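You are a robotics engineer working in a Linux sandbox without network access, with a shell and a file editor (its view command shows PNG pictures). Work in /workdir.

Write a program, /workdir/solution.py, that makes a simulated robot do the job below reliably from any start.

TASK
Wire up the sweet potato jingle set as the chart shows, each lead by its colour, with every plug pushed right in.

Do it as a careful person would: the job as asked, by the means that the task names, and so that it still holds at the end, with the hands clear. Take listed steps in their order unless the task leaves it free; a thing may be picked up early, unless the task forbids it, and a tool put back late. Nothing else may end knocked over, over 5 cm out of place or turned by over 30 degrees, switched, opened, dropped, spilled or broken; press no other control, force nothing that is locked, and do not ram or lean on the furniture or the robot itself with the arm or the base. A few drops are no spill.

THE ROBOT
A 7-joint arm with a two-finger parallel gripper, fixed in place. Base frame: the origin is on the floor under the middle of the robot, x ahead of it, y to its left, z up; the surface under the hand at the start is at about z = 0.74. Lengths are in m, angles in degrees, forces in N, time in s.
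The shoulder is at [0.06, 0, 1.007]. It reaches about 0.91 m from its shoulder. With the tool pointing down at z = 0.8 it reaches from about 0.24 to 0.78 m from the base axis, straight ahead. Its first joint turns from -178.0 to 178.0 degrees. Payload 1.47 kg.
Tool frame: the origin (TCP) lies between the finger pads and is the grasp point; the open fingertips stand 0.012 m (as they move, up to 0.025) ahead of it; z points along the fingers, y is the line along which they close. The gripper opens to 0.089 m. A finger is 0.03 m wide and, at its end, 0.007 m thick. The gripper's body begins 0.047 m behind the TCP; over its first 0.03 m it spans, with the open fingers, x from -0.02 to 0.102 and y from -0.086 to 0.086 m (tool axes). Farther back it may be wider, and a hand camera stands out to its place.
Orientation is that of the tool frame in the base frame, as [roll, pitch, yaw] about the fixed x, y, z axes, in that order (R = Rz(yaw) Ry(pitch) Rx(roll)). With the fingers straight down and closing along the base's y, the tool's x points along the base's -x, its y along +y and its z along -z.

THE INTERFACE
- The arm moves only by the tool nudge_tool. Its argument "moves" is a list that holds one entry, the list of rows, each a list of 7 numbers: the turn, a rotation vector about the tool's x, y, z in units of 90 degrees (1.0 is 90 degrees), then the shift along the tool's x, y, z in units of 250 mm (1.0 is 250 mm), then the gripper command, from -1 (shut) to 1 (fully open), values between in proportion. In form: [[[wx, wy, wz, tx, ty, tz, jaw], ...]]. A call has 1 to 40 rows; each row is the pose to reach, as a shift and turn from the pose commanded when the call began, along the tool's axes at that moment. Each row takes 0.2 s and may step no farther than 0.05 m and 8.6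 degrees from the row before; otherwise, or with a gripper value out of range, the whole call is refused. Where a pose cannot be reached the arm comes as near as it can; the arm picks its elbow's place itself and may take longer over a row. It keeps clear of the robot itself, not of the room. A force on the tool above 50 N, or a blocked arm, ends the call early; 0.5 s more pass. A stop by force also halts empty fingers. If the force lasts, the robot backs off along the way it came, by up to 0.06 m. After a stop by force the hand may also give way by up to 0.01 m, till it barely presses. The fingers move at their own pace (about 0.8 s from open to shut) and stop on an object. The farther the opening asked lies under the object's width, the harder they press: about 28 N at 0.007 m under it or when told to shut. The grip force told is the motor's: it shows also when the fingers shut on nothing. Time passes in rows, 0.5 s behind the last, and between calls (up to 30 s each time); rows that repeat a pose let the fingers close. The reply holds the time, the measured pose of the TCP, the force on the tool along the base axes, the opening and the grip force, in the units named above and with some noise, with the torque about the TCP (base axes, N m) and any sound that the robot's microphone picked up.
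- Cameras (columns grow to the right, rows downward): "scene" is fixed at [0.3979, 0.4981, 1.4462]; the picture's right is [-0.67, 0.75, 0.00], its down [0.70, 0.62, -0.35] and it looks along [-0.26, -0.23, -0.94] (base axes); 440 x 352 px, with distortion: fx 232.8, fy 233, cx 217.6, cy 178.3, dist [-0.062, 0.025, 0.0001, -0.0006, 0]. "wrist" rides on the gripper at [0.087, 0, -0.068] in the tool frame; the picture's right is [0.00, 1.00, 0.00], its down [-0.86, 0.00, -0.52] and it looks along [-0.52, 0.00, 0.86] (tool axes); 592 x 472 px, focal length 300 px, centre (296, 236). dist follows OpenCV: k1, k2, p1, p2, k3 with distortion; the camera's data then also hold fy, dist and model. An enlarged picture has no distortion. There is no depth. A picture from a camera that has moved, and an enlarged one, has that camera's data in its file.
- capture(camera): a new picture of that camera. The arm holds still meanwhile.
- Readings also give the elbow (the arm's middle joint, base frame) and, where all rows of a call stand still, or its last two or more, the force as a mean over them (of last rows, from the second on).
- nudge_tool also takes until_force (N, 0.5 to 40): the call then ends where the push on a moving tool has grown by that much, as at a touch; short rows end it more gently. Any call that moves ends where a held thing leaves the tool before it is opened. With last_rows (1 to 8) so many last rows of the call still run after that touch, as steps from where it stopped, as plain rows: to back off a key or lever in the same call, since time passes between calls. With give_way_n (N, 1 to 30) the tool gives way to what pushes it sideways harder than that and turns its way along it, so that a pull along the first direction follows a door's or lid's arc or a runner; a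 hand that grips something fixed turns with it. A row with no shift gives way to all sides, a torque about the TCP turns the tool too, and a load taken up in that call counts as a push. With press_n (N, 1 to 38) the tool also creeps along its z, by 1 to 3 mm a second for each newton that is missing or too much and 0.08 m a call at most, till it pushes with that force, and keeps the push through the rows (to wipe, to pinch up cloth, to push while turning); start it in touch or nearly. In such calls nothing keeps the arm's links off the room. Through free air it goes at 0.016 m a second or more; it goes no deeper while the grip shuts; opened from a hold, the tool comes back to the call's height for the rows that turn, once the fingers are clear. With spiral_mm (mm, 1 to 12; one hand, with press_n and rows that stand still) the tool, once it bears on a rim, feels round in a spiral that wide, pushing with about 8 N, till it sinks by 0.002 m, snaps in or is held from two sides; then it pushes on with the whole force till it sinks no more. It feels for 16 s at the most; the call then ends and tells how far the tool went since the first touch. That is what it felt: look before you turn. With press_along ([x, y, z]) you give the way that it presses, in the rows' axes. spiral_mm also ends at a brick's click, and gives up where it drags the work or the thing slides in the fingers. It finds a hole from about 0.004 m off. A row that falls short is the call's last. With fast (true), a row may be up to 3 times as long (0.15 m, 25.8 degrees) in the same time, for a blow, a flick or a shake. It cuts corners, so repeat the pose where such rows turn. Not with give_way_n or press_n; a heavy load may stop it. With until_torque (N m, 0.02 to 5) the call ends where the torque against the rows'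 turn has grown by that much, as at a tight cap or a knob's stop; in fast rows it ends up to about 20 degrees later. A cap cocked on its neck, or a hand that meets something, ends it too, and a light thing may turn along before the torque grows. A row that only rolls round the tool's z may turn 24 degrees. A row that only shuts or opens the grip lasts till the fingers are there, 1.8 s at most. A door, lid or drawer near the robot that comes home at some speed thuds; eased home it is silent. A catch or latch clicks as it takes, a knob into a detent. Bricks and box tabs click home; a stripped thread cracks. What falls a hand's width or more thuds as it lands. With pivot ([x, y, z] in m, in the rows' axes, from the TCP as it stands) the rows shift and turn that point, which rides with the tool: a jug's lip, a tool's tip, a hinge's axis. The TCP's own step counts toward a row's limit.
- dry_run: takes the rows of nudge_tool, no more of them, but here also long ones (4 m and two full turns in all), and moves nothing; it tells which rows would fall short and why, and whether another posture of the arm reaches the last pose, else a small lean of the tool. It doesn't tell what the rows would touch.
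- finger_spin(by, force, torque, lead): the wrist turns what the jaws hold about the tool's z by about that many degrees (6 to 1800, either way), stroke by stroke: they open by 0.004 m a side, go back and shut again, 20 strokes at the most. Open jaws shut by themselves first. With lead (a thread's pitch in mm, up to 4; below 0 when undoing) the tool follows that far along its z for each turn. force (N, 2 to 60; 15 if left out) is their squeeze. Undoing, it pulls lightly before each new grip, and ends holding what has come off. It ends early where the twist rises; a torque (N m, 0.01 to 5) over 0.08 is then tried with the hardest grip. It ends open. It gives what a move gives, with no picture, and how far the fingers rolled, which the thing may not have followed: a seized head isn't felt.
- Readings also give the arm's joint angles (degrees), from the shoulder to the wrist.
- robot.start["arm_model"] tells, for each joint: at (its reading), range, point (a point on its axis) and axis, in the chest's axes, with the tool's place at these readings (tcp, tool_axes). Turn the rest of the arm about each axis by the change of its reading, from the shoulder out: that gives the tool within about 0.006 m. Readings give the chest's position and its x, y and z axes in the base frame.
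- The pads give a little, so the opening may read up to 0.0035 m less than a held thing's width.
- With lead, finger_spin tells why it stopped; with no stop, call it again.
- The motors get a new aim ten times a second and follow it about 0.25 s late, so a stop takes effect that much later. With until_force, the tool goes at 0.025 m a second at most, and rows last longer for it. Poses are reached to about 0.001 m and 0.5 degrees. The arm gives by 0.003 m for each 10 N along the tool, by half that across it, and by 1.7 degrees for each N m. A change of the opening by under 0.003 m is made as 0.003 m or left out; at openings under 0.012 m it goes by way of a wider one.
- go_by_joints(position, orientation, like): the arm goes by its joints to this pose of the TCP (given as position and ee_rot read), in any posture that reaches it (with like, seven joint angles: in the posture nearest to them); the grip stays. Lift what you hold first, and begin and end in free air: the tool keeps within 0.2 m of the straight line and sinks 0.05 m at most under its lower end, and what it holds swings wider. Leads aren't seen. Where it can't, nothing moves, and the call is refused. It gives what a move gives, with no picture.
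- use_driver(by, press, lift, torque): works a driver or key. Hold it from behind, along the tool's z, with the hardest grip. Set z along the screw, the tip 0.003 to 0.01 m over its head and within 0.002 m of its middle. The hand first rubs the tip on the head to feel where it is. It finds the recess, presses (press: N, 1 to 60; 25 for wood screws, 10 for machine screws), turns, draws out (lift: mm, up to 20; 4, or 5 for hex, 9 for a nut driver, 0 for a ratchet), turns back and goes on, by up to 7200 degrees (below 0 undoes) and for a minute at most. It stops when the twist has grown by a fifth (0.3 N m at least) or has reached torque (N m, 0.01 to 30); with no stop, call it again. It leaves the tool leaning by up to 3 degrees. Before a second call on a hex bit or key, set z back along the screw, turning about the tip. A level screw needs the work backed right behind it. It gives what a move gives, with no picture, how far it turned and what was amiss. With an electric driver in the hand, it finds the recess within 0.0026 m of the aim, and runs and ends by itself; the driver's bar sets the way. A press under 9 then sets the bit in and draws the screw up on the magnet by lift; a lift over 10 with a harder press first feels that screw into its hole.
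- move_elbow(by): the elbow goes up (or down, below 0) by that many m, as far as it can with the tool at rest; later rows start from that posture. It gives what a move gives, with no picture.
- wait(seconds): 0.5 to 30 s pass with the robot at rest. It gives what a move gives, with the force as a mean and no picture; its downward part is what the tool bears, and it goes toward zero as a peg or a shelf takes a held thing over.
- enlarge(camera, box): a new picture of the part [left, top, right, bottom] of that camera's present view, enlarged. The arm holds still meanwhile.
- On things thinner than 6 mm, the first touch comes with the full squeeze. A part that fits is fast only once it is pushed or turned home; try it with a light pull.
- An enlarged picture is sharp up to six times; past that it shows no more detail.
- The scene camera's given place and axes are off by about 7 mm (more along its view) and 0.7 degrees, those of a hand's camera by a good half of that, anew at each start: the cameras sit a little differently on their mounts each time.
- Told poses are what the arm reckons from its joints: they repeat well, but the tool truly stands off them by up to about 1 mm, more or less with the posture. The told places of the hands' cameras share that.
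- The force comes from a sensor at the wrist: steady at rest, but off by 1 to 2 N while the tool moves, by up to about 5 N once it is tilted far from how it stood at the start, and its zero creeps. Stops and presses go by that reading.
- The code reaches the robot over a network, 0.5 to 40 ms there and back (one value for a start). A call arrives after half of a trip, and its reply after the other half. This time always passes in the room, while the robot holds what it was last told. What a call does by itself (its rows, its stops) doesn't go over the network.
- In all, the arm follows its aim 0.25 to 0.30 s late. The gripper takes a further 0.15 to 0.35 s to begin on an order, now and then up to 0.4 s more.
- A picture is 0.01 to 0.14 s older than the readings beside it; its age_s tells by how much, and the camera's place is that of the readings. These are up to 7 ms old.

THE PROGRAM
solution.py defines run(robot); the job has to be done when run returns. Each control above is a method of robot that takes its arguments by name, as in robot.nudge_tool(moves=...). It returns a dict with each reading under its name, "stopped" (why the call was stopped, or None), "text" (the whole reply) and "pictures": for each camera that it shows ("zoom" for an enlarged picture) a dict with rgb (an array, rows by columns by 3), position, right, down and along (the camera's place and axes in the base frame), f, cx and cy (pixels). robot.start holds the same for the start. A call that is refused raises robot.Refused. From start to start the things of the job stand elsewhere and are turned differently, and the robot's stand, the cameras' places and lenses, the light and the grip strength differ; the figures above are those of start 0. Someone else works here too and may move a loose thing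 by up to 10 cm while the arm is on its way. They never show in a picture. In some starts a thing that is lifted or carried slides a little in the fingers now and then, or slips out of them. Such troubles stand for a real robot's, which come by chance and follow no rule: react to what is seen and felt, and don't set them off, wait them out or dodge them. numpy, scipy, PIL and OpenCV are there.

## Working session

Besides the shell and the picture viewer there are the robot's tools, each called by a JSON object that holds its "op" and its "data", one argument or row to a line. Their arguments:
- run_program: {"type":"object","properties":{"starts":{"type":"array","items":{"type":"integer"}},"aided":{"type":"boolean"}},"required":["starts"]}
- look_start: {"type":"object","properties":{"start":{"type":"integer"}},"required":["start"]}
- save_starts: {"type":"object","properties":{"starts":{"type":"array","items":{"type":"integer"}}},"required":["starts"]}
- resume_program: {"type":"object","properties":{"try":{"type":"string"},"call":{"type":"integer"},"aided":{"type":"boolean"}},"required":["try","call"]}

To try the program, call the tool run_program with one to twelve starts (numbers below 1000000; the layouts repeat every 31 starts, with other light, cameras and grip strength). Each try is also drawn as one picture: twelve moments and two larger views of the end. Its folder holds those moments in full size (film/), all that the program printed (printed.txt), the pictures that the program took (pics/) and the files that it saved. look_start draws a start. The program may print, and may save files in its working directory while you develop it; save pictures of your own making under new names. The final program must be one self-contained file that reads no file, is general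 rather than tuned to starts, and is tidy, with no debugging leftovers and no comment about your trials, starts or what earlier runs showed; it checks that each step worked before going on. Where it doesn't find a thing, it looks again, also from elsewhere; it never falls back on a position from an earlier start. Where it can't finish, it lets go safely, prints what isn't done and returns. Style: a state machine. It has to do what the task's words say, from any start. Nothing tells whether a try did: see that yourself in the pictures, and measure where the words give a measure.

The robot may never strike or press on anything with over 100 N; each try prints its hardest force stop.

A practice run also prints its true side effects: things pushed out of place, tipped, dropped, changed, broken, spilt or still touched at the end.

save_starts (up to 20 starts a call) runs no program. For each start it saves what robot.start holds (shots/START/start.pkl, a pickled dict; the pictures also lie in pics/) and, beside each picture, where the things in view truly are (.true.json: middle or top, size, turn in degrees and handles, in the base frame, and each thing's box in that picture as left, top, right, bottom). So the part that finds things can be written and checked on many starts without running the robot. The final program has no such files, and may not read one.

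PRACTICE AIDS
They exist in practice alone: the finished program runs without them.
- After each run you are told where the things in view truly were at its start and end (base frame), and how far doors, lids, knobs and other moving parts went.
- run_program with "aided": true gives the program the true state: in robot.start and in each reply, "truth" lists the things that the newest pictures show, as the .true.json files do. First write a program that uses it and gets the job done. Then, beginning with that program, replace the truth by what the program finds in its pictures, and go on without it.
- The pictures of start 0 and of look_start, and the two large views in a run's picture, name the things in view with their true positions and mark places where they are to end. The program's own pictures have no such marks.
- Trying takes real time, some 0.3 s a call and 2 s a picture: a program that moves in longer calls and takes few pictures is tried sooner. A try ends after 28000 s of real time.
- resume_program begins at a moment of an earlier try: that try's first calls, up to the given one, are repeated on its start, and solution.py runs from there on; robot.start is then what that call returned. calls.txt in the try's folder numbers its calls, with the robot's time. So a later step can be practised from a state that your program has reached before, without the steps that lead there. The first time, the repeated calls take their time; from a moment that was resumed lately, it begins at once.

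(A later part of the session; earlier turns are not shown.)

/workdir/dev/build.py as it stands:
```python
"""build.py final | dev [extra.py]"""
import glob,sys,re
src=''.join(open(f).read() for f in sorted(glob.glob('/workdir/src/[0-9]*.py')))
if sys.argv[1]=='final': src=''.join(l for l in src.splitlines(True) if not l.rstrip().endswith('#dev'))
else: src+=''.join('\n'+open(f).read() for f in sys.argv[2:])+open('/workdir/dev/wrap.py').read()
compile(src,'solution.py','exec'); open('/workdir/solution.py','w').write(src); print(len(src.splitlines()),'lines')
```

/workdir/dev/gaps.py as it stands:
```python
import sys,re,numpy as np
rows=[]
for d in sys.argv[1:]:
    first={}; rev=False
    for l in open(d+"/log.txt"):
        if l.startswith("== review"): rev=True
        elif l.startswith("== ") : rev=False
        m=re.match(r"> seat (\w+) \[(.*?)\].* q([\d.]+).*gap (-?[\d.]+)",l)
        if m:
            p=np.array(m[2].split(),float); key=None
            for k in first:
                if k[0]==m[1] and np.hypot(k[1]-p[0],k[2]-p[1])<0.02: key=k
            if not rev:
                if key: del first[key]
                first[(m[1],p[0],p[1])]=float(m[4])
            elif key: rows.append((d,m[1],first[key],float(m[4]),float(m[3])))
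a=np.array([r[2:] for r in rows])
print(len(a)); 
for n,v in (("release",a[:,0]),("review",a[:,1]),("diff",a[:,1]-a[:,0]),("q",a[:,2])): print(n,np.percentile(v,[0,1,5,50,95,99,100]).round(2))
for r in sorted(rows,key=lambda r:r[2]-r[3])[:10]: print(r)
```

{"op": "run_program", "data": {
  "starts": [230,138,214,215,216,217,218,219,220,221,222,224]
}}

```text
start 230: the program ran to its end; ended at 862 s after 394 calls; force stops 0; side effects: none; picture: runs/037_start230/film.png
truly, at the start (base frame, m): red lead middle [0.08, 0.491, 0.743]; red plug middle [0.208, 0.419, 0.747], turned -108.0 degrees; red plug middle [0.224, 0.477, 0.747], turned -108.0 degrees; green lead middle [0.513, 0.298, 0.743]; green plug middle [0.4, 0.393, 0.747], turned 40.0 degrees; green plug middle [0.44, 0.426, 0.747], turned 40.0 degrees; blue lead middle [0.193, 0.492, 0.743]; blue plug middle [0.292, 0.385, 0.747], turned -121.0 degrees; blue plug middle [0.325, 0.425, 0.747], turned -127.0 degrees; yellow lead middle [0.522, 0.082, 0.743]; yellow plug middle [0.423, 0.187, 0.747], turned 33.0 degrees; yellow plug middle [0.467, 0.215, 0.747], turned 33.0 degrees
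truly, at the end (base frame, m): red lead middle [0.213, 0.509, 0.754]; red plug middle [0.397, 0.5, 0.774], turned -46.0 degrees; red plug middle [0.206, 0.693, 0.774], turned -45.0 degrees; green lead middle [0.264, 0.446, 0.768]; green plug middle [0.305, 0.595, 0.774], turned -45.0 degrees; green plug middle [0.434, 0.467, 0.774], turned 135.0 degrees; blue lead middle [0.449, 0.263, 0.762]; blue plug middle [0.595, 0.305, 0.774], turned -45.0 degrees; blue plug middle [0.467, 0.433, 0.774], turned 135.0 degrees; yellow lead middle [0.511, 0.213, 0.752]; yellow plug middle [0.5, 0.398, 0.774], turned -45.0 degrees; yellow plug middle [0.693, 0.206, 0.774], turned -45.0 degrees

start 138: the program ran to its end; ended at 1038 s after 492 calls; force stops 0; side effects: none; picture: runs/037_start138/film.png
truly, at the start (base frame, m): red lead middle [0.038, 0.427, 0.742]; red plug middle [0.161, 0.35, 0.747], turned -112.0 degrees; red plug middle [0.18, 0.398, 0.747], turned -112.0 degrees; green lead middle [0.529, 0.268, 0.743]; green plug middle [0.402, 0.324, 0.747], turned 69.0 degrees; green plug middle [0.42, 0.373, 0.747], turned 69.0 degrees; blue lead middle [0.146, 0.647, 0.743]; blue plug middle [0.194, 0.517, 0.747], turned -163.0 degrees; blue plug middle [0.244, 0.533, 0.747], turned -163.0 degrees; yellow lead middle [0.412, 0.19, 0.743]; yellow plug middle [0.287, 0.263, 0.747], turned 49.0 degrees; yellow plug middle [0.321, 0.303, 0.747], turned 49.0 degrees
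truly, at the end (base frame, m): red lead middle [0.143, 0.508, 0.753]; red plug middle [0.327, 0.5, 0.774], turned -46.0 degrees; red plug middle [0.135, 0.693, 0.773], turned -44.0 degrees; green lead middle [0.189, 0.452, 0.769]; green plug middle [0.235, 0.596, 0.774], turned -45.0 degrees; green plug middle [0.363, 0.468, 0.774], turned 135.0 degrees; blue lead middle [0.415, 0.288, 0.77]; blue plug middle [0.396, 0.433, 0.773], turned -53.0 degrees; blue plug middle [0.525, 0.306, 0.774], turned -63.0 degrees; yellow lead middle [0.442, 0.212, 0.763]; yellow plug middle [0.43, 0.398, 0.774], turned 136.0 degrees; yellow plug middle [0.623, 0.206, 0.774], turned -45.0 degrees

start 214: the program ran to its end; ended at 917 s after 412 calls; force stops 0; side effects: none; picture: runs/037_start214/film.png
truly, at the start (base frame, m): red lead middle [0.017, 0.578, 0.743]; green lead middle [0.424, 0.236, 0.743]; green plug middle [0.351, 0.364, 0.747], turned 19.0 degrees; green plug middle [0.4, 0.381, 0.747], turned 19.0 degrees; blue lead middle [0.2, 0.605, 0.743]; blue plug middle [0.292, 0.49, 0.747], turned -131.0 degrees; blue plug middle [0.326, 0.529, 0.747], turned -131.0 degrees; yellow lead middle [0.29, 0.261, 0.743]; yellow plug middle [0.227, 0.39, 0.747], turned 16.0 degrees; yellow plug middle [0.277, 0.405, 0.747], turned 16.0 degrees; wiring chart middle [0.602, 0.659, 0.873], turned -51.0 degrees
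truly, at the end (base frame, m): red lead middle [0.142, 0.58, 0.753]; red plug middle [0.328, 0.571, 0.774], turned -46.0 degrees; red plug middle [0.134, 0.763, 0.774], turned -44.0 degrees; green lead middle [0.188, 0.528, 0.765]; green plug middle [0.235, 0.667, 0.774], turned -45.0 degrees; green plug middle [0.363, 0.538, 0.774], turned 135.0 degrees; blue lead middle [0.368, 0.34, 0.753]; blue plug middle [0.525, 0.376, 0.774], turned -45.0 degrees; blue plug middle [0.397, 0.504, 0.774], turned -45.0 degrees; yellow lead middle [0.438, 0.286, 0.752]; yellow plug middle [0.43, 0.469, 0.774], turned -45.0 degrees; yellow plug middle [0.622, 0.276, 0.774], turned -46.0 degrees

start 215: the program ran to its end; ended at 1019 s after 466 calls; force stops 0; side effects: none; picture: runs/037_start215/film.png
truly, at the start (base frame, m): red lead middle [0.053, 0.567, 0.745]; green lead middle [0.494, 0.223, 0.744]; green plug middle [0.377, 0.323, 0.747], turned 40.0 degrees; green plug middle [0.433, 0.351, 0.747], turned 42.0 degrees; blue lead middle [0.123, 0.523, 0.743]; yellow lead middle [0.396, 0.264, 0.743]; yellow plug middle [0.255, 0.29, 0.747], turned 70.0 degrees; yellow plug middle [0.271, 0.34, 0.747], turned 71.0 degrees
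truly, at the end (base frame, m): red lead middle [0.185, 0.508, 0.755]; red plug middle [0.17, 0.658, 0.773], turned -45.0 degrees; red plug middle [0.363, 0.465, 0.774], turned 45.0 degrees; green lead middle [0.236, 0.401, 0.755]; green plug middle [0.271, 0.561, 0.774], turned -45.0 degrees; green plug middle [0.398, 0.432, 0.774], turned -45.0 degrees; blue lead middle [0.405, 0.233, 0.755]; blue plug middle [0.433, 0.399, 0.773], turned 123.0 degrees; blue plug middle [0.561, 0.271, 0.774], turned 135.0 degrees; yellow lead middle [0.482, 0.177, 0.766]; yellow plug middle [0.465, 0.363, 0.774], turned 136.0 degrees; yellow plug middle [0.658, 0.17, 0.774], turned -46.0 degrees

start 216: the program ran to its end; ended at 1040 s after 462 calls; force stops 0; side effects: none; picture: runs/037_start216/film.png
truly, at the start (base frame, m): red lead middle [0.099, 0.515, 0.743]; red plug middle [0.219, 0.434, 0.747], turned -114.0 degrees; red plug middle [0.24, 0.482, 0.747], turned -114.0 degrees; green lead middle [0.589, 0.186, 0.743]; green plug middle [0.501, 0.304, 0.747], turned 26.0 degrees; green plug middle [0.548, 0.327, 0.747], turned 26.0 degrees; blue lead middle [0.311, 0.513, 0.743]; blue plug middle [0.424, 0.415, 0.747], turned -112.0 degrees; yellow lead middle [0.426, 0.28, 0.743]; yellow plug middle [0.296, 0.343, 0.747], turned 54.0 degrees; yellow plug middle [0.327, 0.385, 0.747], turned 54.0 degrees
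truly, at the end (base frame, m): red lead middle [0.252, 0.54, 0.753]; red plug middle [0.433, 0.535, 0.774], turned -45.0 degrees; red plug middle [0.241, 0.729, 0.774], turned -44.0 degrees; green lead middle [0.296, 0.498, 0.774]; green plug middle [0.341, 0.631, 0.774], turned -45.0 degrees; green plug middle [0.469, 0.503, 0.774], turned 135.0 degrees; blue lead middle [0.479, 0.316, 0.764]; blue plug middle [0.631, 0.341, 0.774], turned -45.0 degrees; blue plug middle [0.503, 0.469, 0.774], turned 135.0 degrees; yellow lead middle [0.548, 0.247, 0.758]; yellow plug middle [0.535, 0.433, 0.773], turned -45.0 degrees; yellow plug middle [0.729, 0.241, 0.774], turned -45.0 degrees

start 217: the program ran to its end; ended at 897 s after 412 calls; force stops 0; side effects: none; picture: runs/037_start217/film.png
truly, at the start (base frame, m): red lead middle [0.062, 0.629, 0.743]; red plug middle [0.109, 0.493, 0.747], turned -151.0 degrees; red plug middle [0.155, 0.518, 0.747], turned -151.0 degrees; green lead middle [0.548, 0.313, 0.743]; green plug middle [0.419, 0.359, 0.747], turned 75.0 degrees; green plug middle [0.433, 0.41, 0.747], turned 75.0 degrees; blue lead middle [0.16, 0.653, 0.743]; blue plug middle [0.253, 0.539, 0.747], turned -131.0 degrees; blue plug middle [0.287, 0.578, 0.747], turned -131.0 degrees; yellow lead middle [0.462, 0.134, 0.743]; yellow plug middle [0.365, 0.241, 0.747], turned 32.0 degrees; yellow plug middle [0.41, 0.269, 0.747], turned 32.0 degrees
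truly, at the end (base frame, m): red lead middle [0.141, 0.583, 0.755]; red plug middle [0.328, 0.571, 0.775], turned -45.0 degrees; red plug middle [0.134, 0.763, 0.774], turned -45.0 degrees; green lead middle [0.188, 0.522, 0.758]; green plug middle [0.235, 0.666, 0.774], turned -45.0 degrees; green plug middle [0.363, 0.538, 0.774], turned -24.0 degrees; blue lead middle [0.373, 0.337, 0.752]; blue plug middle [0.525, 0.377, 0.774], turned -45.0 degrees; blue plug middle [0.397, 0.505, 0.774], turned -45.0 degrees; yellow lead middle [0.443, 0.281, 0.764]; yellow plug middle [0.43, 0.469, 0.774], turned 136.0 degrees; yellow plug middle [0.622, 0.276, 0.774], turned -46.0 degrees

start 218: the program ran to its end; ended at 1029 s after 454 calls; force stops 0; side effects: none; picture: runs/037_start218/film.png
truly, at the start (base frame, m): red lead middle [0.076, 0.408, 0.743]; red plug middle [0.203, 0.339, 0.747], turned -108.0 degrees; red plug middle [0.219, 0.388, 0.747], turned -108.0 degrees; green lead middle [0.547, 0.208, 0.743]; green plug middle [0.418, 0.279, 0.747], turned 51.0 degrees; green plug middle [0.451, 0.319, 0.747], turned 51.0 degrees; blue lead middle [0.263, 0.453, 0.743]; blue plug middle [0.354, 0.337, 0.747], turned -132.0 degrees; blue plug middle [0.388, 0.375, 0.747], turned -132.0 degrees; yellow lead middle [0.398, 0.033, 0.74]; yellow plug middle [0.327, 0.159, 0.747], turned 19.0 degrees; yellow plug middle [0.376, 0.175, 0.747], turned 19.0 degrees
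truly, at the end (base frame, m): red lead middle [0.216, 0.435, 0.759]; red plug middle [0.398, 0.43, 0.775], turned -45.0 degrees; red plug middle [0.206, 0.622, 0.774], turned -44.0 degrees; green lead middle [0.263, 0.385, 0.775]; green plug middle [0.306, 0.525, 0.774], turned -45.0 degrees; green plug middle [0.433, 0.397, 0.774], turned 135.0 degrees; blue lead middle [0.461, 0.188, 0.757]; blue plug middle [0.596, 0.235, 0.774], turned 13.0 degrees; blue plug middle [0.468, 0.363, 0.774], turned -45.0 degrees; yellow lead middle [0.517, 0.141, 0.767]; yellow plug middle [0.501, 0.328, 0.774], turned 135.0 degrees; yellow plug middle [0.693, 0.135, 0.774], turned -46.0 degrees

start 219: the program ran to its end; ended at 877 s after 411 calls; force stops 0; side effects: none; picture: runs/037_start219/film.png
truly, at the start (base frame, m): red lead middle [0.007, 0.515, 0.743]; red plug middle [0.092, 0.398, 0.747], turned -134.0 degrees; red plug middle [0.128, 0.436, 0.747], turned -134.0 degrees; green lead middle [0.445, 0.229, 0.743]; green plug middle [0.322, 0.309, 0.747], turned 47.0 degrees; green plug middle [0.357, 0.347, 0.747], turned 47.0 degrees; blue lead middle [0.111, 0.616, 0.743]; blue plug middle [0.15, 0.48, 0.747], turned -163.0 degrees; blue plug middle [0.2, 0.495, 0.747], turned -163.0 degrees; yellow lead middle [0.285, 0.22, 0.743]; yellow plug middle [0.191, 0.331, 0.747], turned 30.0 degrees; yellow plug middle [0.236, 0.357, 0.747], turned 30.0 degrees
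truly, at the end (base frame, m): red lead middle [0.11, 0.541, 0.752]; red plug middle [0.292, 0.535, 0.774], turned -45.0 degrees; red plug middle [0.1, 0.729, 0.774], turned -45.0 degrees; green lead middle [0.153, 0.499, 0.773]; green plug middle [0.2, 0.631, 0.774], turned -45.0 degrees; green plug middle [0.327, 0.503, 0.774], turned 135.0 degrees; blue lead middle [0.343, 0.296, 0.766]; blue plug middle [0.489, 0.341, 0.774], turned -45.0 degrees; blue plug middle [0.361, 0.469, 0.774], turned 135.0 degrees; yellow lead middle [0.404, 0.247, 0.76]; yellow plug middle [0.395, 0.433, 0.774], turned 138.0 degrees; yellow plug middle [0.587, 0.241, 0.774], turned -46.0 degrees

start 220: the program ran to its end; ended at 959 s after 430 calls; force stops 0; side effects: none; picture: runs/037_start220/film.png
truly, at the start (base frame, m): red lead middle [-0.003, 0.479, 0.742]; red plug middle [0.135, 0.433, 0.747], turned -98.0 degrees; red plug middle [0.142, 0.485, 0.747], turned -98.0 degrees; green lead middle [0.517, 0.224, 0.743]; green plug middle [0.388, 0.284, 0.747], turned 64.0 degrees; green plug middle [0.411, 0.33, 0.747], turned 64.0 degrees; blue lead middle [0.16, 0.559, 0.743]; blue plug middle [0.216, 0.423, 0.747], turned -148.0 degrees; blue plug middle [0.26, 0.451, 0.747], turned -148.0 degrees; yellow lead middle [0.397, 0.203, 0.743]; yellow plug middle [0.298, 0.291, 0.747], turned 57.0 degrees; yellow plug middle [0.326, 0.335, 0.747], turned 57.0 degrees
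truly, at the end (base frame, m): red lead middle [0.15, 0.501, 0.756]; red plug middle [0.327, 0.5, 0.775], turned -45.0 degrees; red plug middle [0.135, 0.693, 0.774], turned -44.0 degrees; green lead middle [0.219, 0.438, 0.758]; green plug middle [0.362, 0.467, 0.774], turned -45.0 degrees; green plug middle [0.236, 0.596, 0.774], turned -45.0 degrees; blue lead middle [0.364, 0.318, 0.778]; blue plug middle [0.396, 0.433, 0.774], turned 137.0 degrees; blue plug middle [0.525, 0.306, 0.774], turned -45.0 degrees; yellow lead middle [0.439, 0.22, 0.763]; yellow plug middle [0.429, 0.398, 0.774], turned 135.0 degrees; yellow plug middle [0.623, 0.206, 0.774], turned -45.0 degrees

start 221: the program ran to its end; ended at 880 s after 388 calls; force stops 0; side effects: none; picture: runs/037_start221/film.png
truly, at the start (base frame, m): red lead middle [0.148, 0.589, 0.743]; red plug middle [0.192, 0.451, 0.747], turned -152.0 degrees; red plug middle [0.238, 0.476, 0.747], turned -152.0 degrees; green lead middle [0.608, 0.268, 0.743]; green plug middle [0.476, 0.333, 0.747], turned 54.0 degrees; green plug middle [0.506, 0.375, 0.747], turned 54.0 degrees; blue lead middle [0.322, 0.585, 0.743]; blue plug middle [0.384, 0.457, 0.747], turned -153.0 degrees; blue plug middle [0.43, 0.481, 0.747], turned -153.0 degrees; yellow lead middle [0.486, 0.268, 0.743]; yellow plug middle [0.347, 0.309, 0.747], turned 63.0 degrees; yellow plug middle [0.371, 0.356, 0.747], turned 63.0 degrees
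truly, at the end (base frame, m): red lead middle [0.213, 0.58, 0.752]; red plug middle [0.397, 0.57, 0.774], turned -46.0 degrees; red plug middle [0.205, 0.763, 0.774], turned -44.0 degrees; green lead middle [0.264, 0.524, 0.767]; green plug middle [0.305, 0.666, 0.774], turned -45.0 degrees; green plug middle [0.434, 0.539, 0.774], turned 135.0 degrees; blue lead middle [0.457, 0.328, 0.767]; blue plug middle [0.595, 0.376, 0.774], turned -45.0 degrees; blue plug middle [0.468, 0.504, 0.774], turned 135.0 degrees; yellow lead middle [0.512, 0.283, 0.763]; yellow plug middle [0.5, 0.469, 0.774], turned 135.0 degrees; yellow plug middle [0.693, 0.276, 0.774], turned -45.0 degrees

start 222: the program ran to its end; ended at 862 s after 385 calls; force stops 0; side effects: none; picture: runs/037_start222/film.png
truly, at the start (base frame, m): red lead middle [0.138, 0.495, 0.743]; red plug middle [0.249, 0.402, 0.747], turned -120.0 degrees; red plug middle [0.274, 0.447, 0.747], turned -120.0 degrees; green lead middle [0.593, 0.224, 0.743]; green plug middle [0.485, 0.324, 0.747], turned 37.0 degrees; green plug middle [0.527, 0.355, 0.747], turned 37.0 degrees; blue lead middle [0.38, 0.556, 0.743]; blue plug middle [0.419, 0.43, 0.747], turned -175.0 degrees; blue plug middle [0.47, 0.435, 0.747], turned -175.0 degrees; yellow lead middle [0.508, 0.164, 0.743]; yellow plug middle [0.399, 0.258, 0.747], turned 39.0 degrees; yellow plug middle [0.44, 0.291, 0.747], turned 39.0 degrees
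truly, at the end (base frame, m): red lead middle [0.249, 0.545, 0.753]; red plug middle [0.433, 0.535, 0.774], turned -45.0 degrees; red plug middle [0.241, 0.728, 0.774], turned -44.0 degrees; green lead middle [0.304, 0.491, 0.768]; green plug middle [0.341, 0.631, 0.774], turned -45.0 degrees; green plug middle [0.469, 0.503, 0.774], turned 135.0 degrees; blue lead middle [0.518, 0.285, 0.759]; blue plug middle [0.631, 0.341, 0.774], turned -45.0 degrees; blue plug middle [0.503, 0.469, 0.774], turned -48.0 degrees; yellow lead middle [0.546, 0.249, 0.763]; yellow plug middle [0.536, 0.434, 0.774], turned 136.0 degrees; yellow plug middle [0.728, 0.241, 0.774], turned -46.0 degrees

start 224: the program ran to its end; ended at 984 s after 439 calls; force stops 0; side effects: none; picture: runs/037_start224/film.png
truly, at the start (base frame, m): red lead middle [0.147, 0.447, 0.743]; red plug middle [0.175, 0.305, 0.747], turned -159.0 degrees; red plug middle [0.223, 0.324, 0.747], turned -159.0 degrees; green lead middle [0.462, 0.172, 0.743]; green plug middle [0.371, 0.287, 0.747], turned 28.0 degrees; green plug middle [0.417, 0.312, 0.747], turned 28.0 degrees; blue lead middle [0.257, 0.598, 0.764]; blue plug middle [0.255, 0.459, 0.747], turned -172.0 degrees; blue plug middle [0.307, 0.466, 0.747], turned -172.0 degrees; yellow lead middle [0.389, 0.218, 0.744]; yellow plug middle [0.29, 0.285, 0.747], turned 78.0 degrees; yellow plug middle [0.301, 0.336, 0.747], turned 78.0 degrees
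truly, at the end (base frame, m): red lead middle [0.165, 0.493, 0.762]; red plug middle [0.328, 0.5, 0.774], turned -43.0 degrees; red plug middle [0.135, 0.692, 0.774], turned -43.0 degrees; green lead middle [0.211, 0.444, 0.758]; green plug middle [0.363, 0.468, 0.774], turned -45.0 degrees; green plug middle [0.235, 0.596, 0.774], turned -45.0 degrees; blue lead middle [0.434, 0.305, 0.758]; blue plug middle [0.396, 0.433, 0.774], turned -45.0 degrees; blue plug middle [0.525, 0.306, 0.774], turned -45.0 degrees; yellow lead middle [0.43, 0.234, 0.751]; yellow plug middle [0.429, 0.398, 0.774], turned -45.0 degrees; yellow plug middle [0.623, 0.205, 0.774], turned -45.0 degrees
```

```bash
cd /workdir && python3 dev/ev.py runs/037_* | cut -c1-170; python3 dev/gaps.py runs/037_* | head -7; cat runs/037_*/printed.txt | head; python3 dev/ev.py -a runs/037_start230 | cut -c1-120
```

```text
## runs/037_start138
k047 blue top1.00 0/33 spea hov.91 LEAVE
k051 blue top1.00 0/0 spea LEAVE
k054 TUG blue LAY_OUT
k057 blue top1.00 0/0 spea hov.98 h1.15:0.5 ring[-1.1 -0.1] T-7.6/1N P6.2/-38N h.97:-7.2 seat1.00:1.4 RESEAT P-0./-19N* seat1.00:-0.6
REVIEW seat1.00:-0.9 seat1.00:-0.9 seat1.00:-0.2 seat.90:1.3 seat1.00:-0.8 seat1.00:0.7 seat1.00:-1.0 seat1.00:1.0 FINISH
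## runs/037_start214
REVIEW seat1.00:0.1 seat1.00:0.6 seat.92:-0.8 seat.86:0.2 seat1.00:1.0 seat1.00:1.2 seat1.00:-0.6 seat1.00:1.2 FINISH
## runs/037_start215
k047 blue top1.00 0/323 spea hov.98 LEAVE
k051 blue top1.00 0/305 spea hov1.00 LEAVE
k055 TUG blue LAY_OUT
REVIEW seat1.00:0.3 seat1.00:-0.7 seat1.00:0.2 seat.88:0.5 seat1.00:0.8 seat1.00:0.6 seat1.00:-0.6 seat1.00:0.5 FINISH
## runs/037_start216
k041 blue top1.00 0/361 play hov.87 LEAVE
k045 UNPLUG h1.66:-1.5 h1.22:0.5 ring[0.3 -0.2] T-10.3/-0N P0.5/-12N* seat1.00:0.6
REVIEW seat1.00:-0.7 seat1.00:0.0 seat1.00:2.4 seat1.00:0.3 seat1.00:0.1 seat1.00:1.8 seat1.00:-0.6 seat1.00:0.5 FINISH
## runs/037_start217
REVIEW seat1.00:1.4 seat1.00:0.2 seat1.00:-0.4 seat.87:0.3 seat1.00:0.2 seat1.00:-1.4 seat1.00:0.7 seat1.00:1.5 FINISH
## runs/037_start218
k047 blue top.92 3/84 spea hov.85 DRAG#301 DRAG#303 PUT_DOWN DRAG#305
k051 blue top.85 15/66 LEAVE
k054 TUG blue LAY_OUT
REVIEW seat1.00:0.4 seat1.00:0.2 seat1.00:0.1 seat1.00:0.5 seat1.00:0.6 seat1.00:-0.6 seat1.00:-0.2 seat1.00:1.0 FINISH
## runs/037_start219
REVIEW seat1.00:1.1 seat1.00:-0.8 seat.88:0.2 seat.84:0.6 seat1.00:1.4 seat1.00:0.6 seat1.00:-0.4 seat.90:-0.6 FINISH
## runs/037_start220
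k047 blue top.92 14/126 LEAVE
k050 blue top.90 12/157 LEAVE
k053 TUG blue LAY_OUT
REVIEW seat1.00:0.1 seat1.00:0.7 seat.92:1.3 seat.98:0.8 seat1.00:1.2 seat1.00:0.3 seat1.00:-0.6 seat1.00:0.4 FINISH
## runs/037_start221
REVIEW seat1.00:1.5 seat1.00:2.1 seat.88:0.4 seat.92:0.3 seat1.00:0.5 seat1.00:1.5 seat1.00:1.5 seat1.00:2.2 FINISH
## runs/037_start222
REVIEW seat1.00:1.5 seat1.00:1.3 seat1.00:-0.6 seat.88:-0.4 seat1.00:-0.7 seat1.00:0.4 seat1.00:-0.5 seat1.00:0.5 FINISH
## runs/037_start224
k011 blue top1.00 0/0 spea LEAVE
k050 TUG blue LAY_OUT
REVIEW seat1.00:0.3 seat1.00:0.3 seat1.00:0.7 seat1.00:1.1 seat1.00:-0.1 seat1.00:0.1 seat1.00:-0.8 seat1.00:1.3 FINISH
## runs/037_start230
REVIEW seat1.00:-0.0 seat1.00:1.5 seat1.00:-1.3 seat.88:0.5 seat1.00:0.5 seat1.00:0.4 seat1.00:1.3 seat.88:-0.7 FINISH
96
release [-1.3  -0.92 -0.72  0.5   1.92  2.1   2.1 ]
review [-1.4  -1.3  -0.82  0.4   1.5   2.21  2.4 ]
diff [-1.   -1.   -0.73 -0.1   0.4   1.2   1.3 ]
q [0.84 0.86 0.88 1.   1.   1.   1.  ]
('runs/037_start230', 'red', -0.9, 0.4, 1.0)
('runs/037_start230', 'green', 0.1, 1.3, 1.0)
## runs/037_start230
k011 red top1.00 0/52 batt hov1.00 h2.41:0.8 ring[-0.7 0.] T-4.7/3N P0.5/-11N* seat.88:-0.5
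k017 red top1.00 0/0 play hov1.00 h2.37:0.2 ring[-0.7 1.1] T-7.2/-1N S-0.7/-1N* P-0.7/-1N* seat1.00:-0.9
k023 yellow top1.00 0/0 lant hov1.00 h1.69:0.5 ring[-0.4 -0.] T-5.2/-0N P1./-14N* seat1.00:0.1
k029 yellow top1.00 0/0 play hov1.00 h2.33:0.2 ring[-1.5 -0.6] T-5.6/-0N P1.5/-16N* seat1.00:-0.8
k035 blue top1.00 0/0 spea hov1.00 h1.80:0.5 ring[-0.3 0.3] T-10.1/1N P-1.3/-15N* seat1.00:2.0
k041 blue top1.00 0/0 play hov.96 h2.16:0.2 ring[-0.3 -0.1] T-5.1/2N P-0.7/-10N* seat.88:1.0
k047 green top1.00 0/24 sens hov.87 h1.27:1.8 ring[-0.1 0.1] T-7./2N P0.4/-19N* seat1.00:0.1
k053 green top1.00 0/0 play hov1.00 h2.12:0.5 ring[-0.5 0.4] T-4.6/2N P-0.2/-9N* seat1.00:0.5
REVIEW seat1.00:-0.0 seat1.00:1.5 seat1.00:-1.3 seat.88:0.5 seat1.00:0.5 seat1.00:0.4 seat1.00:1.3 seat.88:-0.7 FINISH
```

```bash
cd /workdir && python3 dev/ev.py -a runs/02[6-9]_* runs/03[0-5]_* runs/037_* > /tmp/all.txt; grep -B30 RESEAT /tmp/all.txt | grep -E "^##|RESEAT" | grep -B1 RESEAT | cut -c1-200; python3 - <<'EOF'
import re,numpy as np,collections
F=collections.defaultdict(list)
for l in open('/tmp/all.txt'):
    m=re.match(r'k\d+ (\w+) .*? (batt|sens|spea|lant|play) .*P(-?[\d.]+)/(-?\d+)N\*',l)
    if m: F[m[1],m[2]].append((-int(m[4]),float(m[3])))
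for k,v in sorted(F.items()):
    v=np.array(v); print(k,len(v),np.percentile(v[:,0],[5,50,90,100]),np.percentile(v[:,1],[5,50,90,100]).round(1))
EOF
grep -n "== enter" runs/037_start138/log.txt | tail -2
```

```text
## runs/026_start65
k060 blue top1.00 0/0 spea hov1.00 h1.10:0.8 ring[-0.7 -0.2] T-9./2N P5.5/-27N h.94:-8.8 seat1.00:3.2 RESEAT P-0.4/-11N* seat1.00:-0.4
--
## runs/032_start153
k029 red top1.00 0/107 play hov1.00 h1.48:1.5 ring[-0.2 0.5] T-3.3/1N P1.7/-40N h.84:-2.5 seat1.00:4.4 RESEAT P-1.4/-11N* seat1.00:1.2
--
## runs/034_start196
k047 blue top1.00 0/0 play hov1.00 h1.20:0. ring[-0.3 -0.2] T-10.3/0N P-0.2/-0N h1.77:0.2 seat1.00:1.0 RESEAT P-0.1/-15N* seat1.00:0.9
--
## runs/035_start204
REVIEW seat1.00:2.5 RESEAT P-1./-11N WITHDRAW DROP#358 PUT_DOWN
--
## runs/035_start213
k053 blue top1.00 0/104 play hov.97 h1.39:-3.8 ring[0.5 -0.] T-7.9/1N P0.7/-40N h1.71:-4.5 seat1.00:4.2 RESEAT P-1.4/-10N* seat1.00:-0.2
--
## runs/035_start226
k047 red top1.00 0/65 batt hov1.00 h1.70:3. ring[0.1 -0.] T-4.9/1N P-1.3/-42N h.79:1. seat1.00:2.7 RESEAT P1.2/-18N* seat.98:-1.1
--
## runs/037_start138
k057 blue top1.00 0/0 spea hov.98 h1.15:0.5 ring[-1.1 -0.1] T-7.6/1N P6.2/-38N h.97:-7.2 seat1.00:1.4 RESEAT P-0./-19N* seat1.00:-0.6
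('blue', 'play') 57 [ 8.  12.  17.8 26. ] [-1.2  0.1  1.9  4.5]
('blue', 'spea') 57 [ 9.  15.  19.4 26. ] [-1.6  0.6  3.1  8. ]
('green', 'play') 57 [ 8.8 13.  17.  28. ] [-0.7  0.4  1.2  4.8]
('green', 'sens') 57 [ 9.  14.  20.4 24. ] [-1.   0.5  2.2  4.4]
('red', 'batt') 56 [ 7.25 12.   17.   33.  ] [-0.8  0.6  1.6  2.9]
('red', 'play') 57 [ 6.6 12.  16.  17. ] [-1.2  0.2  1.5  3.7]
('yellow', 'lant') 58 [ 9.  14.  17.3 20. ] [-1.2  0.9  2.3  4.9]
('yellow', 'play') 57 [ 6.6 15.  17.  20. ] [-1.4  0.4  1.5  4.3]
584:== enter
680:== enter
```

```bash
cd /workdir && cp -r src dev/src_037 && python3 dev/build.py final && python3 -m pyflakes solution.py 2>&1 | head; awk 'length>120' solution.py | wc -l; grep -n -i -E "#dev|note\(|keep\(|report\(|peek|\.dbg|trace|truth|open\(|pickle|start [0-9]|trial run" solution.py; grep -n "#" solution.py; sed -n 1,14p solution.py; ls runs | sed 's/.*start//' | sort -n | uniq | tail -5
```

```text
1570 lines
python3.13: No module named pyflakes
0
953:    def is_open(self):
25:# Heights
34:# The units. A tall part is (front, back, half width, top); that of the player is the chart behind it.
45:# The leads and their plugs
55:# The arm, the gripper and its camera
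67:# Handling
74:# Seeing. A spread tells how far a plug may be from a guess (mm and degrees, in its own axes).
82:# ---------------------------------------------------------------- geometry
122:# ---------------------------------------------------------------- pictures
246:# ---------------------------------------------------------------- the hand's camera
313:# ---------------------------------------------------------------- units and chart
521:# ---------------------------------------------------------------- plugs
700:# ---------------------------------------------------------------- the hand
854:# ---------------------------------------------------------------- planning
1069:# ---------------------------------------------------------------- the job
1085:    # -- getting about
1107:    # -- learning the scene
1189:    # -- choosing and taking a plug
1306:    # -- moving a lead
1386:    # -- freeing a lead
1441:    # -- plugging in
1544:    # -- ending
"""Wires up the jingle set: each lead goes from its unit to the player, as the chart shows.

The job is a state machine (class Job):
    find_leads -> calibrate -> survey -> study_chart -> choose
    choose -> inspect -> grasp -> lift [-> hoist] -> carry -> aim -> enter -> push -> release
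    release -> let_go -> check_seat -> choose
    choose -> review -> finish, once no lead is left
A step that fails leads back to choose by way of leave, withdraw, put_down or lay_out. A plug that is
part way in goes to reseat, and a lead whose plugs lie buried goes to tug or unplug.

Lengths are in m and angles in degrees. Headings count about the vertical. The hand's heading is the way
its camera looks, which is also the way that a held plug points; its lean tips the fingers toward that heading.
"""
from dataclasses import dataclass, field
224
226
227
230
235
```

{"op": "run_program", "data": {
  "starts": [1000,1001,1002,1003,1004,1005,1006,1007,1008,1009,1010,1011]
}}

```text
start 1000: the program ran to its end; ended at 838 s after 393 calls; force stops 0; side effects: none; picture: runs/038_start1000/film.png
truly, at the start (base frame, m): red lead middle [0.184, 0.359, 0.743]; red plug middle [0.272, 0.244, 0.747], turned -132.0 degrees; red plug middle [0.307, 0.282, 0.747], turned -132.0 degrees; green lead middle [0.587, 0.202, 0.743]; green plug middle [0.456, 0.251, 0.747], turned 71.0 degrees; green plug middle [0.473, 0.3, 0.747], turned 71.0 degrees; blue lead middle [0.229, 0.524, 0.743]; blue plug middle [0.286, 0.394, 0.747], turned -155.0 degrees; blue plug middle [0.333, 0.416, 0.747], turned -155.0 degrees; yellow lead middle [0.549, 0.014, 0.743]; yellow plug middle [0.427, 0.092, 0.747], turned 47.0 degrees; yellow plug middle [0.462, 0.13, 0.747], turned 47.0 degrees
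truly, at the end (base frame, m): red lead middle [0.213, 0.437, 0.761]; red plug middle [0.398, 0.429, 0.774], turned -45.0 degrees; red plug middle [0.206, 0.623, 0.774], turned -45.0 degrees; green lead middle [0.258, 0.387, 0.77]; green plug middle [0.306, 0.525, 0.774], turned -45.0 degrees; green plug middle [0.434, 0.397, 0.774], turned 135.0 degrees; blue lead middle [0.439, 0.198, 0.751]; blue plug middle [0.595, 0.235, 0.774], turned -45.0 degrees; blue plug middle [0.467, 0.363, 0.774], turned -45.0 degrees; yellow lead middle [0.515, 0.14, 0.764]; yellow plug middle [0.5, 0.328, 0.774], turned 135.0 degrees; yellow plug middle [0.693, 0.135, 0.774], turned -45.0 degrees

start 1001: the program ran to its end; ended at 1112 s after 501 calls; force stops 0; side effects: none; picture: runs/038_start1001/film.png
truly, at the start (base frame, m): red lead middle [0.188, 0.384, 0.743]; red plug middle [0.301, 0.292, 0.747], turned -119.0 degrees; red plug middle [0.326, 0.338, 0.747], turned -119.0 degrees; green lead middle [0.586, 0.259, 0.743]; green plug middle [0.446, 0.305, 0.747], turned 62.0 degrees; green plug middle [0.471, 0.35, 0.747], turned 62.0 degrees; blue lead middle [0.282, 0.56, 0.743]; blue plug middle [0.315, 0.422, 0.747], turned -165.0 degrees; blue plug middle [0.366, 0.436, 0.747], turned -165.0 degrees; yellow lead middle [0.507, 0.098, 0.743]; yellow plug middle [0.38, 0.166, 0.747], turned 51.0 degrees; yellow plug middle [0.412, 0.207, 0.747], turned 51.0 degrees
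truly, at the end (base frame, m): red lead middle [0.26, 0.472, 0.756]; red plug middle [0.241, 0.658, 0.773], turned -45.0 degrees; red plug middle [0.433, 0.465, 0.773], turned 135.0 degrees; green lead middle [0.304, 0.402, 0.757]; green plug middle [0.341, 0.56, 0.774], turned -45.0 degrees; green plug middle [0.469, 0.432, 0.774], turned -40.0 degrees; blue lead middle [0.488, 0.225, 0.752]; blue plug middle [0.631, 0.271, 0.774], turned -45.0 degrees; blue plug middle [0.503, 0.399, 0.774], turned -45.0 degrees; yellow lead middle [0.546, 0.178, 0.754]; yellow plug middle [0.536, 0.363, 0.774], turned -45.0 degrees; yellow plug middle [0.729, 0.17, 0.774], turned -46.0 degrees

start 1002: the program ran to its end; ended at 1028 s after 453 calls; force stops 0; side effects: none; picture: runs/038_start1002/film.png
truly, at the start (base frame, m): red lead middle [0.151, 0.607, 0.744]; red plug middle [0.169, 0.464, 0.747], turned -163.0 degrees; red plug middle [0.218, 0.479, 0.747], turned -162.0 degrees; green lead middle [0.611, 0.241, 0.743]; green plug middle [0.478, 0.282, 0.747], turned 76.0 degrees; green plug middle [0.491, 0.332, 0.747], turned 76.0 degrees; blue lead middle [0.212, 0.484, 0.743]; blue plug middle [0.301, 0.365, 0.747], turned -133.0 degrees; blue plug middle [0.335, 0.405, 0.747], turned -132.0 degrees; yellow lead middle [0.49, 0.234, 0.743]; yellow plug middle [0.346, 0.243, 0.747], turned 76.0 degrees; yellow plug middle [0.358, 0.293, 0.747], turned 76.0 degrees
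truly, at the end (base frame, m): red lead middle [0.217, 0.502, 0.763]; red plug middle [0.398, 0.5, 0.773], turned -45.0 degrees; red plug middle [0.205, 0.692, 0.774], turned -44.0 degrees; green lead middle [0.26, 0.461, 0.774]; green plug middle [0.306, 0.596, 0.774], turned -45.0 degrees; green plug middle [0.433, 0.467, 0.774], turned 135.0 degrees; blue lead middle [0.468, 0.256, 0.767]; blue plug middle [0.596, 0.306, 0.774], turned -45.0 degrees; blue plug middle [0.467, 0.433, 0.773], turned 135.0 degrees; yellow lead middle [0.512, 0.212, 0.765]; yellow plug middle [0.501, 0.398, 0.774], turned 136.0 degrees; yellow plug middle [0.693, 0.205, 0.774], turned -46.0 degrees

start 1003: the program ran to its end; ended at 880 s after 417 calls; force stops 0; side effects: none; picture: runs/038_start1003/film.png
truly, at the start (base frame, m): red lead middle [0.263, 0.42, 0.743]; red plug middle [0.369, 0.37, 0.747], turned -136.0 degrees; red plug middle [0.407, 0.405, 0.747], turned -136.0 degrees; green lead middle [0.508, 0.189, 0.743]; green plug middle [0.421, 0.308, 0.747], turned 26.0 degrees; green plug middle [0.468, 0.33, 0.747], turned 26.0 degrees; blue lead middle [0.237, 0.549, 0.743]; blue plug middle [0.315, 0.425, 0.747], turned -137.0 degrees; blue plug middle [0.354, 0.46, 0.747], turned -137.0 degrees; yellow lead middle [0.385, 0.225, 0.743]; yellow plug middle [0.256, 0.291, 0.747], turned 53.0 degrees; yellow plug middle [0.288, 0.332, 0.747], turned 53.0 degrees
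truly, at the end (base frame, m): red lead middle [0.241, 0.501, 0.752]; red plug middle [0.399, 0.5, 0.774], turned -45.0 degrees; red plug middle [0.206, 0.693, 0.774], turned -45.0 degrees; green lead middle [0.261, 0.452, 0.77]; green plug middle [0.305, 0.595, 0.774], turned -45.0 degrees; green plug middle [0.433, 0.467, 0.773], turned 135.0 degrees; blue lead middle [0.443, 0.285, 0.753]; blue plug middle [0.468, 0.434, 0.774], turned -45.0 degrees; blue plug middle [0.595, 0.306, 0.774], turned -45.0 degrees; yellow lead middle [0.509, 0.215, 0.751]; yellow plug middle [0.5, 0.398, 0.774], turned -44.0 degrees; yellow plug middle [0.693, 0.205, 0.774], turned -46.0 degrees

start 1004: the program ran to its end; ended at 895 s after 401 calls; force stops 0; side effects: none; picture: runs/038_start1004/film.png
truly, at the start (base frame, m): red lead middle [0.174, 0.672, 0.743]; red plug middle [0.231, 0.539, 0.747], turned -147.0 degrees; red plug middle [0.274, 0.568, 0.747], turned -147.0 degrees; green lead middle [0.491, 0.23, 0.743]; green plug middle [0.41, 0.353, 0.747], turned 23.0 degrees; green plug middle [0.458, 0.373, 0.747], turned 23.0 degrees; blue lead middle [0.208, 0.579, 0.743]; blue plug middle [0.279, 0.466, 0.747], turned -158.0 degrees; blue plug middle [0.327, 0.485, 0.747], turned -158.0 degrees; yellow lead middle [0.388, 0.25, 0.743]; yellow plug middle [0.3, 0.364, 0.747], turned 27.0 degrees; yellow plug middle [0.346, 0.388, 0.747], turned 27.0 degrees; wiring chart middle [0.57, 0.664, 0.873], turned -49.0 degrees
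truly, at the end (base frame, m): red lead middle [0.178, 0.544, 0.751]; red plug middle [0.363, 0.536, 0.774], turned -46.0 degrees; red plug middle [0.169, 0.728, 0.774], turned -44.0 degrees; green lead middle [0.245, 0.483, 0.753]; green plug middle [0.399, 0.503, 0.774], turned -45.0 degrees; green plug middle [0.271, 0.631, 0.774], turned -45.0 degrees; blue lead middle [0.432, 0.29, 0.751]; blue plug middle [0.56, 0.341, 0.774], turned -45.0 degrees; blue plug middle [0.432, 0.469, 0.774], turned -45.0 degrees; yellow lead middle [0.475, 0.249, 0.753]; yellow plug middle [0.465, 0.434, 0.774], turned -45.0 degrees; yellow plug middle [0.657, 0.24, 0.774], turned -45.0 degrees

start 1005: the program ran to its end; ended at 864 s after 411 calls; force stops 0; side effects: none; picture: runs/038_start1005/film.png
truly, at the start (base frame, m): red lead middle [0.08, 0.491, 0.743]; red plug middle [0.208, 0.419, 0.747], turned -108.0 degrees; red plug middle [0.224, 0.477, 0.747], turned -108.0 degrees; green lead middle [0.513, 0.298, 0.743]; green plug middle [0.4, 0.393, 0.747], turned 40.0 degrees; green plug middle [0.44, 0.426, 0.747], turned 40.0 degrees; blue lead middle [0.193, 0.492, 0.743]; blue plug middle [0.292, 0.385, 0.747], turned -121.0 degrees; blue plug middle [0.325, 0.425, 0.747], turned -127.0 degrees; yellow lead middle [0.522, 0.082, 0.743]; yellow plug middle [0.423, 0.187, 0.747], turned 33.0 degrees; yellow plug middle [0.467, 0.215, 0.747], turned 33.0 degrees
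truly, at the end (base frame, m): red lead middle [0.212, 0.509, 0.753]; red plug middle [0.398, 0.5, 0.774], turned -46.0 degrees; red plug middle [0.206, 0.693, 0.773], turned -44.0 degrees; green lead middle [0.265, 0.445, 0.768]; green plug middle [0.306, 0.596, 0.774], turned -45.0 degrees; green plug middle [0.434, 0.468, 0.774], turned 135.0 degrees; blue lead middle [0.442, 0.269, 0.753]; blue plug middle [0.596, 0.306, 0.774], turned -45.0 degrees; blue plug middle [0.468, 0.433, 0.774], turned -45.0 degrees; yellow lead middle [0.511, 0.214, 0.752]; yellow plug middle [0.5, 0.398, 0.773], turned -44.0 degrees; yellow plug middle [0.693, 0.206, 0.774], turned -45.0 degrees

start 1006: the program ran to its end; ended at 875 s after 393 calls; force stops 0; side effects: none; picture: runs/038_start1006/film.png
truly, at the start (base frame, m): red lead middle [0.038, 0.427, 0.742]; red plug middle [0.161, 0.35, 0.747], turned -112.0 degrees; red plug middle [0.18, 0.398, 0.747], turned -112.0 degrees; green lead middle [0.529, 0.268, 0.743]; green plug middle [0.402, 0.324, 0.747], turned 69.0 degrees; green plug middle [0.42, 0.373, 0.747], turned 69.0 degrees; blue lead middle [0.146, 0.647, 0.743]; blue plug middle [0.194, 0.517, 0.747], turned -163.0 degrees; blue plug middle [0.244, 0.533, 0.747], turned -163.0 degrees; yellow lead middle [0.412, 0.19, 0.743]; yellow plug middle [0.287, 0.263, 0.747], turned 49.0 degrees; yellow plug middle [0.321, 0.303, 0.747], turned 49.0 degrees
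truly, at the end (base frame, m): red lead middle [0.142, 0.509, 0.753]; red plug middle [0.327, 0.5, 0.773], turned -45.0 degrees; red plug middle [0.135, 0.693, 0.774], turned -44.0 degrees; green lead middle [0.188, 0.453, 0.765]; green plug middle [0.235, 0.595, 0.774], turned -45.0 degrees; green plug middle [0.363, 0.468, 0.774], turned 135.0 degrees; blue lead middle [0.383, 0.259, 0.77]; blue plug middle [0.525, 0.306, 0.774], turned -45.0 degrees; blue plug middle [0.396, 0.433, 0.774], turned 135.0 degrees; yellow lead middle [0.443, 0.219, 0.76]; yellow plug middle [0.622, 0.204, 0.774], turned -45.0 degrees; yellow plug middle [0.429, 0.398, 0.774], turned 131.0 degrees

start 1007: the program ran to its end; ended at 884 s after 420 calls; force stops 0; side effects: none; picture: runs/038_start1007/film.png
truly, at the start (base frame, m): red lead middle [0.091, 0.405, 0.743]; red plug middle [0.18, 0.29, 0.747], turned -132.0 degrees; red plug middle [0.214, 0.329, 0.747], turned -132.0 degrees; green lead middle [0.391, 0.229, 0.743]; green plug middle [0.314, 0.355, 0.747], turned 21.0 degrees; green plug middle [0.363, 0.373, 0.747], turned 23.0 degrees; blue lead middle [0.177, 0.626, 0.743]; blue plug middle [0.232, 0.502, 0.747], turned -164.0 degrees; blue plug middle [0.282, 0.517, 0.747], turned -164.0 degrees; yellow lead middle [0.476, 0.149, 0.744]; yellow plug middle [0.333, 0.16, 0.747], turned 71.0 degrees; yellow plug middle [0.345, 0.214, 0.747], turned 75.0 degrees
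truly, at the end (base frame, m): red lead middle [0.144, 0.507, 0.753]; red plug middle [0.328, 0.5, 0.774], turned -45.0 degrees; red plug middle [0.134, 0.692, 0.774], turned -44.0 degrees; green lead middle [0.189, 0.466, 0.776]; green plug middle [0.235, 0.596, 0.774], turned -45.0 degrees; green plug middle [0.363, 0.467, 0.774], turned 135.0 degrees; blue lead middle [0.385, 0.259, 0.762]; blue plug middle [0.525, 0.306, 0.774], turned -45.0 degrees; blue plug middle [0.397, 0.434, 0.774], turned 135.0 degrees; yellow lead middle [0.453, 0.231, 0.754]; yellow plug middle [0.622, 0.205, 0.774], turned -47.0 degrees; yellow plug middle [0.429, 0.397, 0.774], turned -44.0 degrees

start 1008: the program ran to its end; ended at 968 s after 426 calls; force stops 0; side effects: none; picture: runs/038_start1008/film.png
truly, at the start (base frame, m): red lead middle [0.084, 0.368, 0.742]; red plug middle [0.202, 0.285, 0.747], turned -115.0 degrees; red plug middle [0.224, 0.332, 0.747], turned -115.0 degrees; green lead middle [0.489, 0.286, 0.743]; green plug middle [0.346, 0.318, 0.747], turned 67.0 degrees; green plug middle [0.366, 0.366, 0.747], turned 67.0 degrees; blue lead middle [0.117, 0.604, 0.743]; blue plug middle [0.217, 0.496, 0.747], turned -127.0 degrees; blue plug middle [0.248, 0.537, 0.747], turned -127.0 degrees; yellow lead middle [0.408, 0.198, 0.743]; yellow plug middle [0.264, 0.215, 0.747], turned 73.0 degrees; yellow plug middle [0.28, 0.264, 0.747], turned 73.0 degrees
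truly, at the end (base frame, m): red lead middle [0.143, 0.509, 0.752]; red plug middle [0.328, 0.5, 0.773], turned -46.0 degrees; red plug middle [0.134, 0.693, 0.773], turned -44.0 degrees; green lead middle [0.203, 0.458, 0.773]; green plug middle [0.235, 0.595, 0.774], turned -80.0 degrees; green plug middle [0.363, 0.468, 0.774], turned 135.0 degrees; blue lead middle [0.381, 0.261, 0.768]; blue plug middle [0.525, 0.306, 0.774], turned -45.0 degrees; blue plug middle [0.397, 0.433, 0.774], turned 135.0 degrees; yellow lead middle [0.443, 0.214, 0.766]; yellow plug middle [0.43, 0.398, 0.774], turned 136.0 degrees; yellow plug middle [0.622, 0.205, 0.774], turned -46.0 degrees

start 1009: the program ran to its end; ended at 869 s after 397 calls; force stops 0; side effects: none; picture: runs/038_start1009/film.png
truly, at the start (base frame, m): red lead middle [0.254, 0.52, 0.743]; red plug middle [0.294, 0.381, 0.747], turned -154.0 degrees; red plug middle [0.341, 0.403, 0.747], turned -154.0 degrees; green lead middle [0.65, 0.274, 0.743]; green plug middle [0.519, 0.308, 0.747], turned 81.0 degrees; green plug middle [0.527, 0.36, 0.747], turned 81.0 degrees; blue lead middle [0.185, 0.629, 0.744]; blue plug middle [0.307, 0.549, 0.747], turned -112.0 degrees; blue plug middle [0.329, 0.598, 0.747], turned -112.0 degrees; yellow lead middle [0.476, 0.334, 0.743]; yellow plug middle [0.394, 0.42, 0.747], turned 66.0 degrees; yellow plug middle [0.415, 0.467, 0.747], turned 66.0 degrees
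truly, at the end (base frame, m): red lead middle [0.252, 0.541, 0.753]; red plug middle [0.433, 0.535, 0.774], turned -46.0 degrees; red plug middle [0.241, 0.729, 0.774], turned -45.0 degrees; green lead middle [0.289, 0.506, 0.769]; green plug middle [0.341, 0.631, 0.774], turned -45.0 degrees; green plug middle [0.469, 0.503, 0.774], turned 135.0 degrees; blue lead middle [0.483, 0.295, 0.763]; blue plug middle [0.631, 0.341, 0.774], turned -45.0 degrees; blue plug middle [0.503, 0.469, 0.774], turned -47.0 degrees; yellow lead middle [0.558, 0.258, 0.771]; yellow plug middle [0.728, 0.24, 0.774], turned -45.0 degrees; yellow plug middle [0.536, 0.433, 0.774], turned 136.0 degrees

start 1010: the program ran to its end; ended at 1055 s after 468 calls; force stops 0; side effects: none; picture: runs/038_start1010/film.png
truly, at the start (base frame, m): red lead middle [0.049, 0.506, 0.743]; red plug middle [0.123, 0.381, 0.747], turned -139.0 degrees; red plug middle [0.162, 0.415, 0.747], turned -139.0 degrees; green lead middle [0.373, 0.377, 0.743]; green plug middle [0.247, 0.442, 0.747], turned 62.0 degrees; green plug middle [0.271, 0.487, 0.747], turned 62.0 degrees; blue lead middle [0.122, 0.667, 0.743]; blue plug middle [0.166, 0.536, 0.747], turned -165.0 degrees; blue plug middle [0.216, 0.549, 0.747], turned -165.0 degrees; yellow lead middle [0.314, 0.185, 0.743]; yellow plug middle [0.204, 0.278, 0.747], turned 39.0 degrees; yellow plug middle [0.244, 0.311, 0.747], turned 39.0 degrees; wiring chart middle [0.595, 0.628, 0.873], turned -51.0 degrees
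truly, at the end (base frame, m): red lead middle [0.071, 0.581, 0.754]; red plug middle [0.257, 0.571, 0.773], turned -45.0 degrees; red plug middle [0.064, 0.764, 0.774], turned -44.0 degrees; green lead middle [0.121, 0.519, 0.752]; green plug middle [0.165, 0.667, 0.774], turned -45.0 degrees; green plug middle [0.292, 0.538, 0.774], turned -45.0 degrees; blue lead middle [0.314, 0.329, 0.754]; blue plug middle [0.454, 0.376, 0.774], turned -45.0 degrees; blue plug middle [0.326, 0.504, 0.773], turned -45.0 degrees; yellow lead middle [0.369, 0.284, 0.752]; yellow plug middle [0.359, 0.469, 0.774], turned -44.0 degrees; yellow plug middle [0.552, 0.276, 0.774], turned -45.0 degrees

start 1011: the program ran to its end; ended at 881 s after 393 calls; force stops 0; side effects: none; picture: runs/038_start1011/film.png
truly, at the start (base frame, m): red lead middle [0.123, 0.592, 0.743]; red plug middle [0.133, 0.448, 0.747], turned -166.0 degrees; red plug middle [0.184, 0.461, 0.747], turned -166.0 degrees; green lead middle [0.4, 0.271, 0.743]; green plug middle [0.302, 0.381, 0.747], turned 31.0 degrees; green plug middle [0.347, 0.408, 0.747], turned 31.0 degrees; blue lead middle [0.207, 0.634, 0.743]; blue plug middle [0.259, 0.496, 0.747], turned -149.0 degrees; blue plug middle [0.303, 0.523, 0.747], turned -149.0 degrees; yellow lead middle [0.377, 0.112, 0.737]; yellow plug middle [0.311, 0.24, 0.747], turned 17.0 degrees; yellow plug middle [0.361, 0.255, 0.747], turned 17.0 degrees
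truly, at the end (base frame, m): red lead middle [0.18, 0.541, 0.759]; red plug middle [0.362, 0.535, 0.775], turned -45.0 degrees; red plug middle [0.17, 0.728, 0.773], turned -44.0 degrees; green lead middle [0.239, 0.468, 0.758]; green plug middle [0.27, 0.631, 0.774], turned -45.0 degrees; green plug middle [0.399, 0.503, 0.774], turned -30.0 degrees; blue lead middle [0.443, 0.289, 0.768]; blue plug middle [0.56, 0.341, 0.774], turned -45.0 degrees; blue plug middle [0.433, 0.469, 0.774], turned 135.0 degrees; yellow lead middle [0.489, 0.265, 0.754]; yellow plug middle [0.657, 0.241, 0.773], turned -46.0 degrees; yellow plug middle [0.464, 0.433, 0.774], turned -44.0 degrees
```

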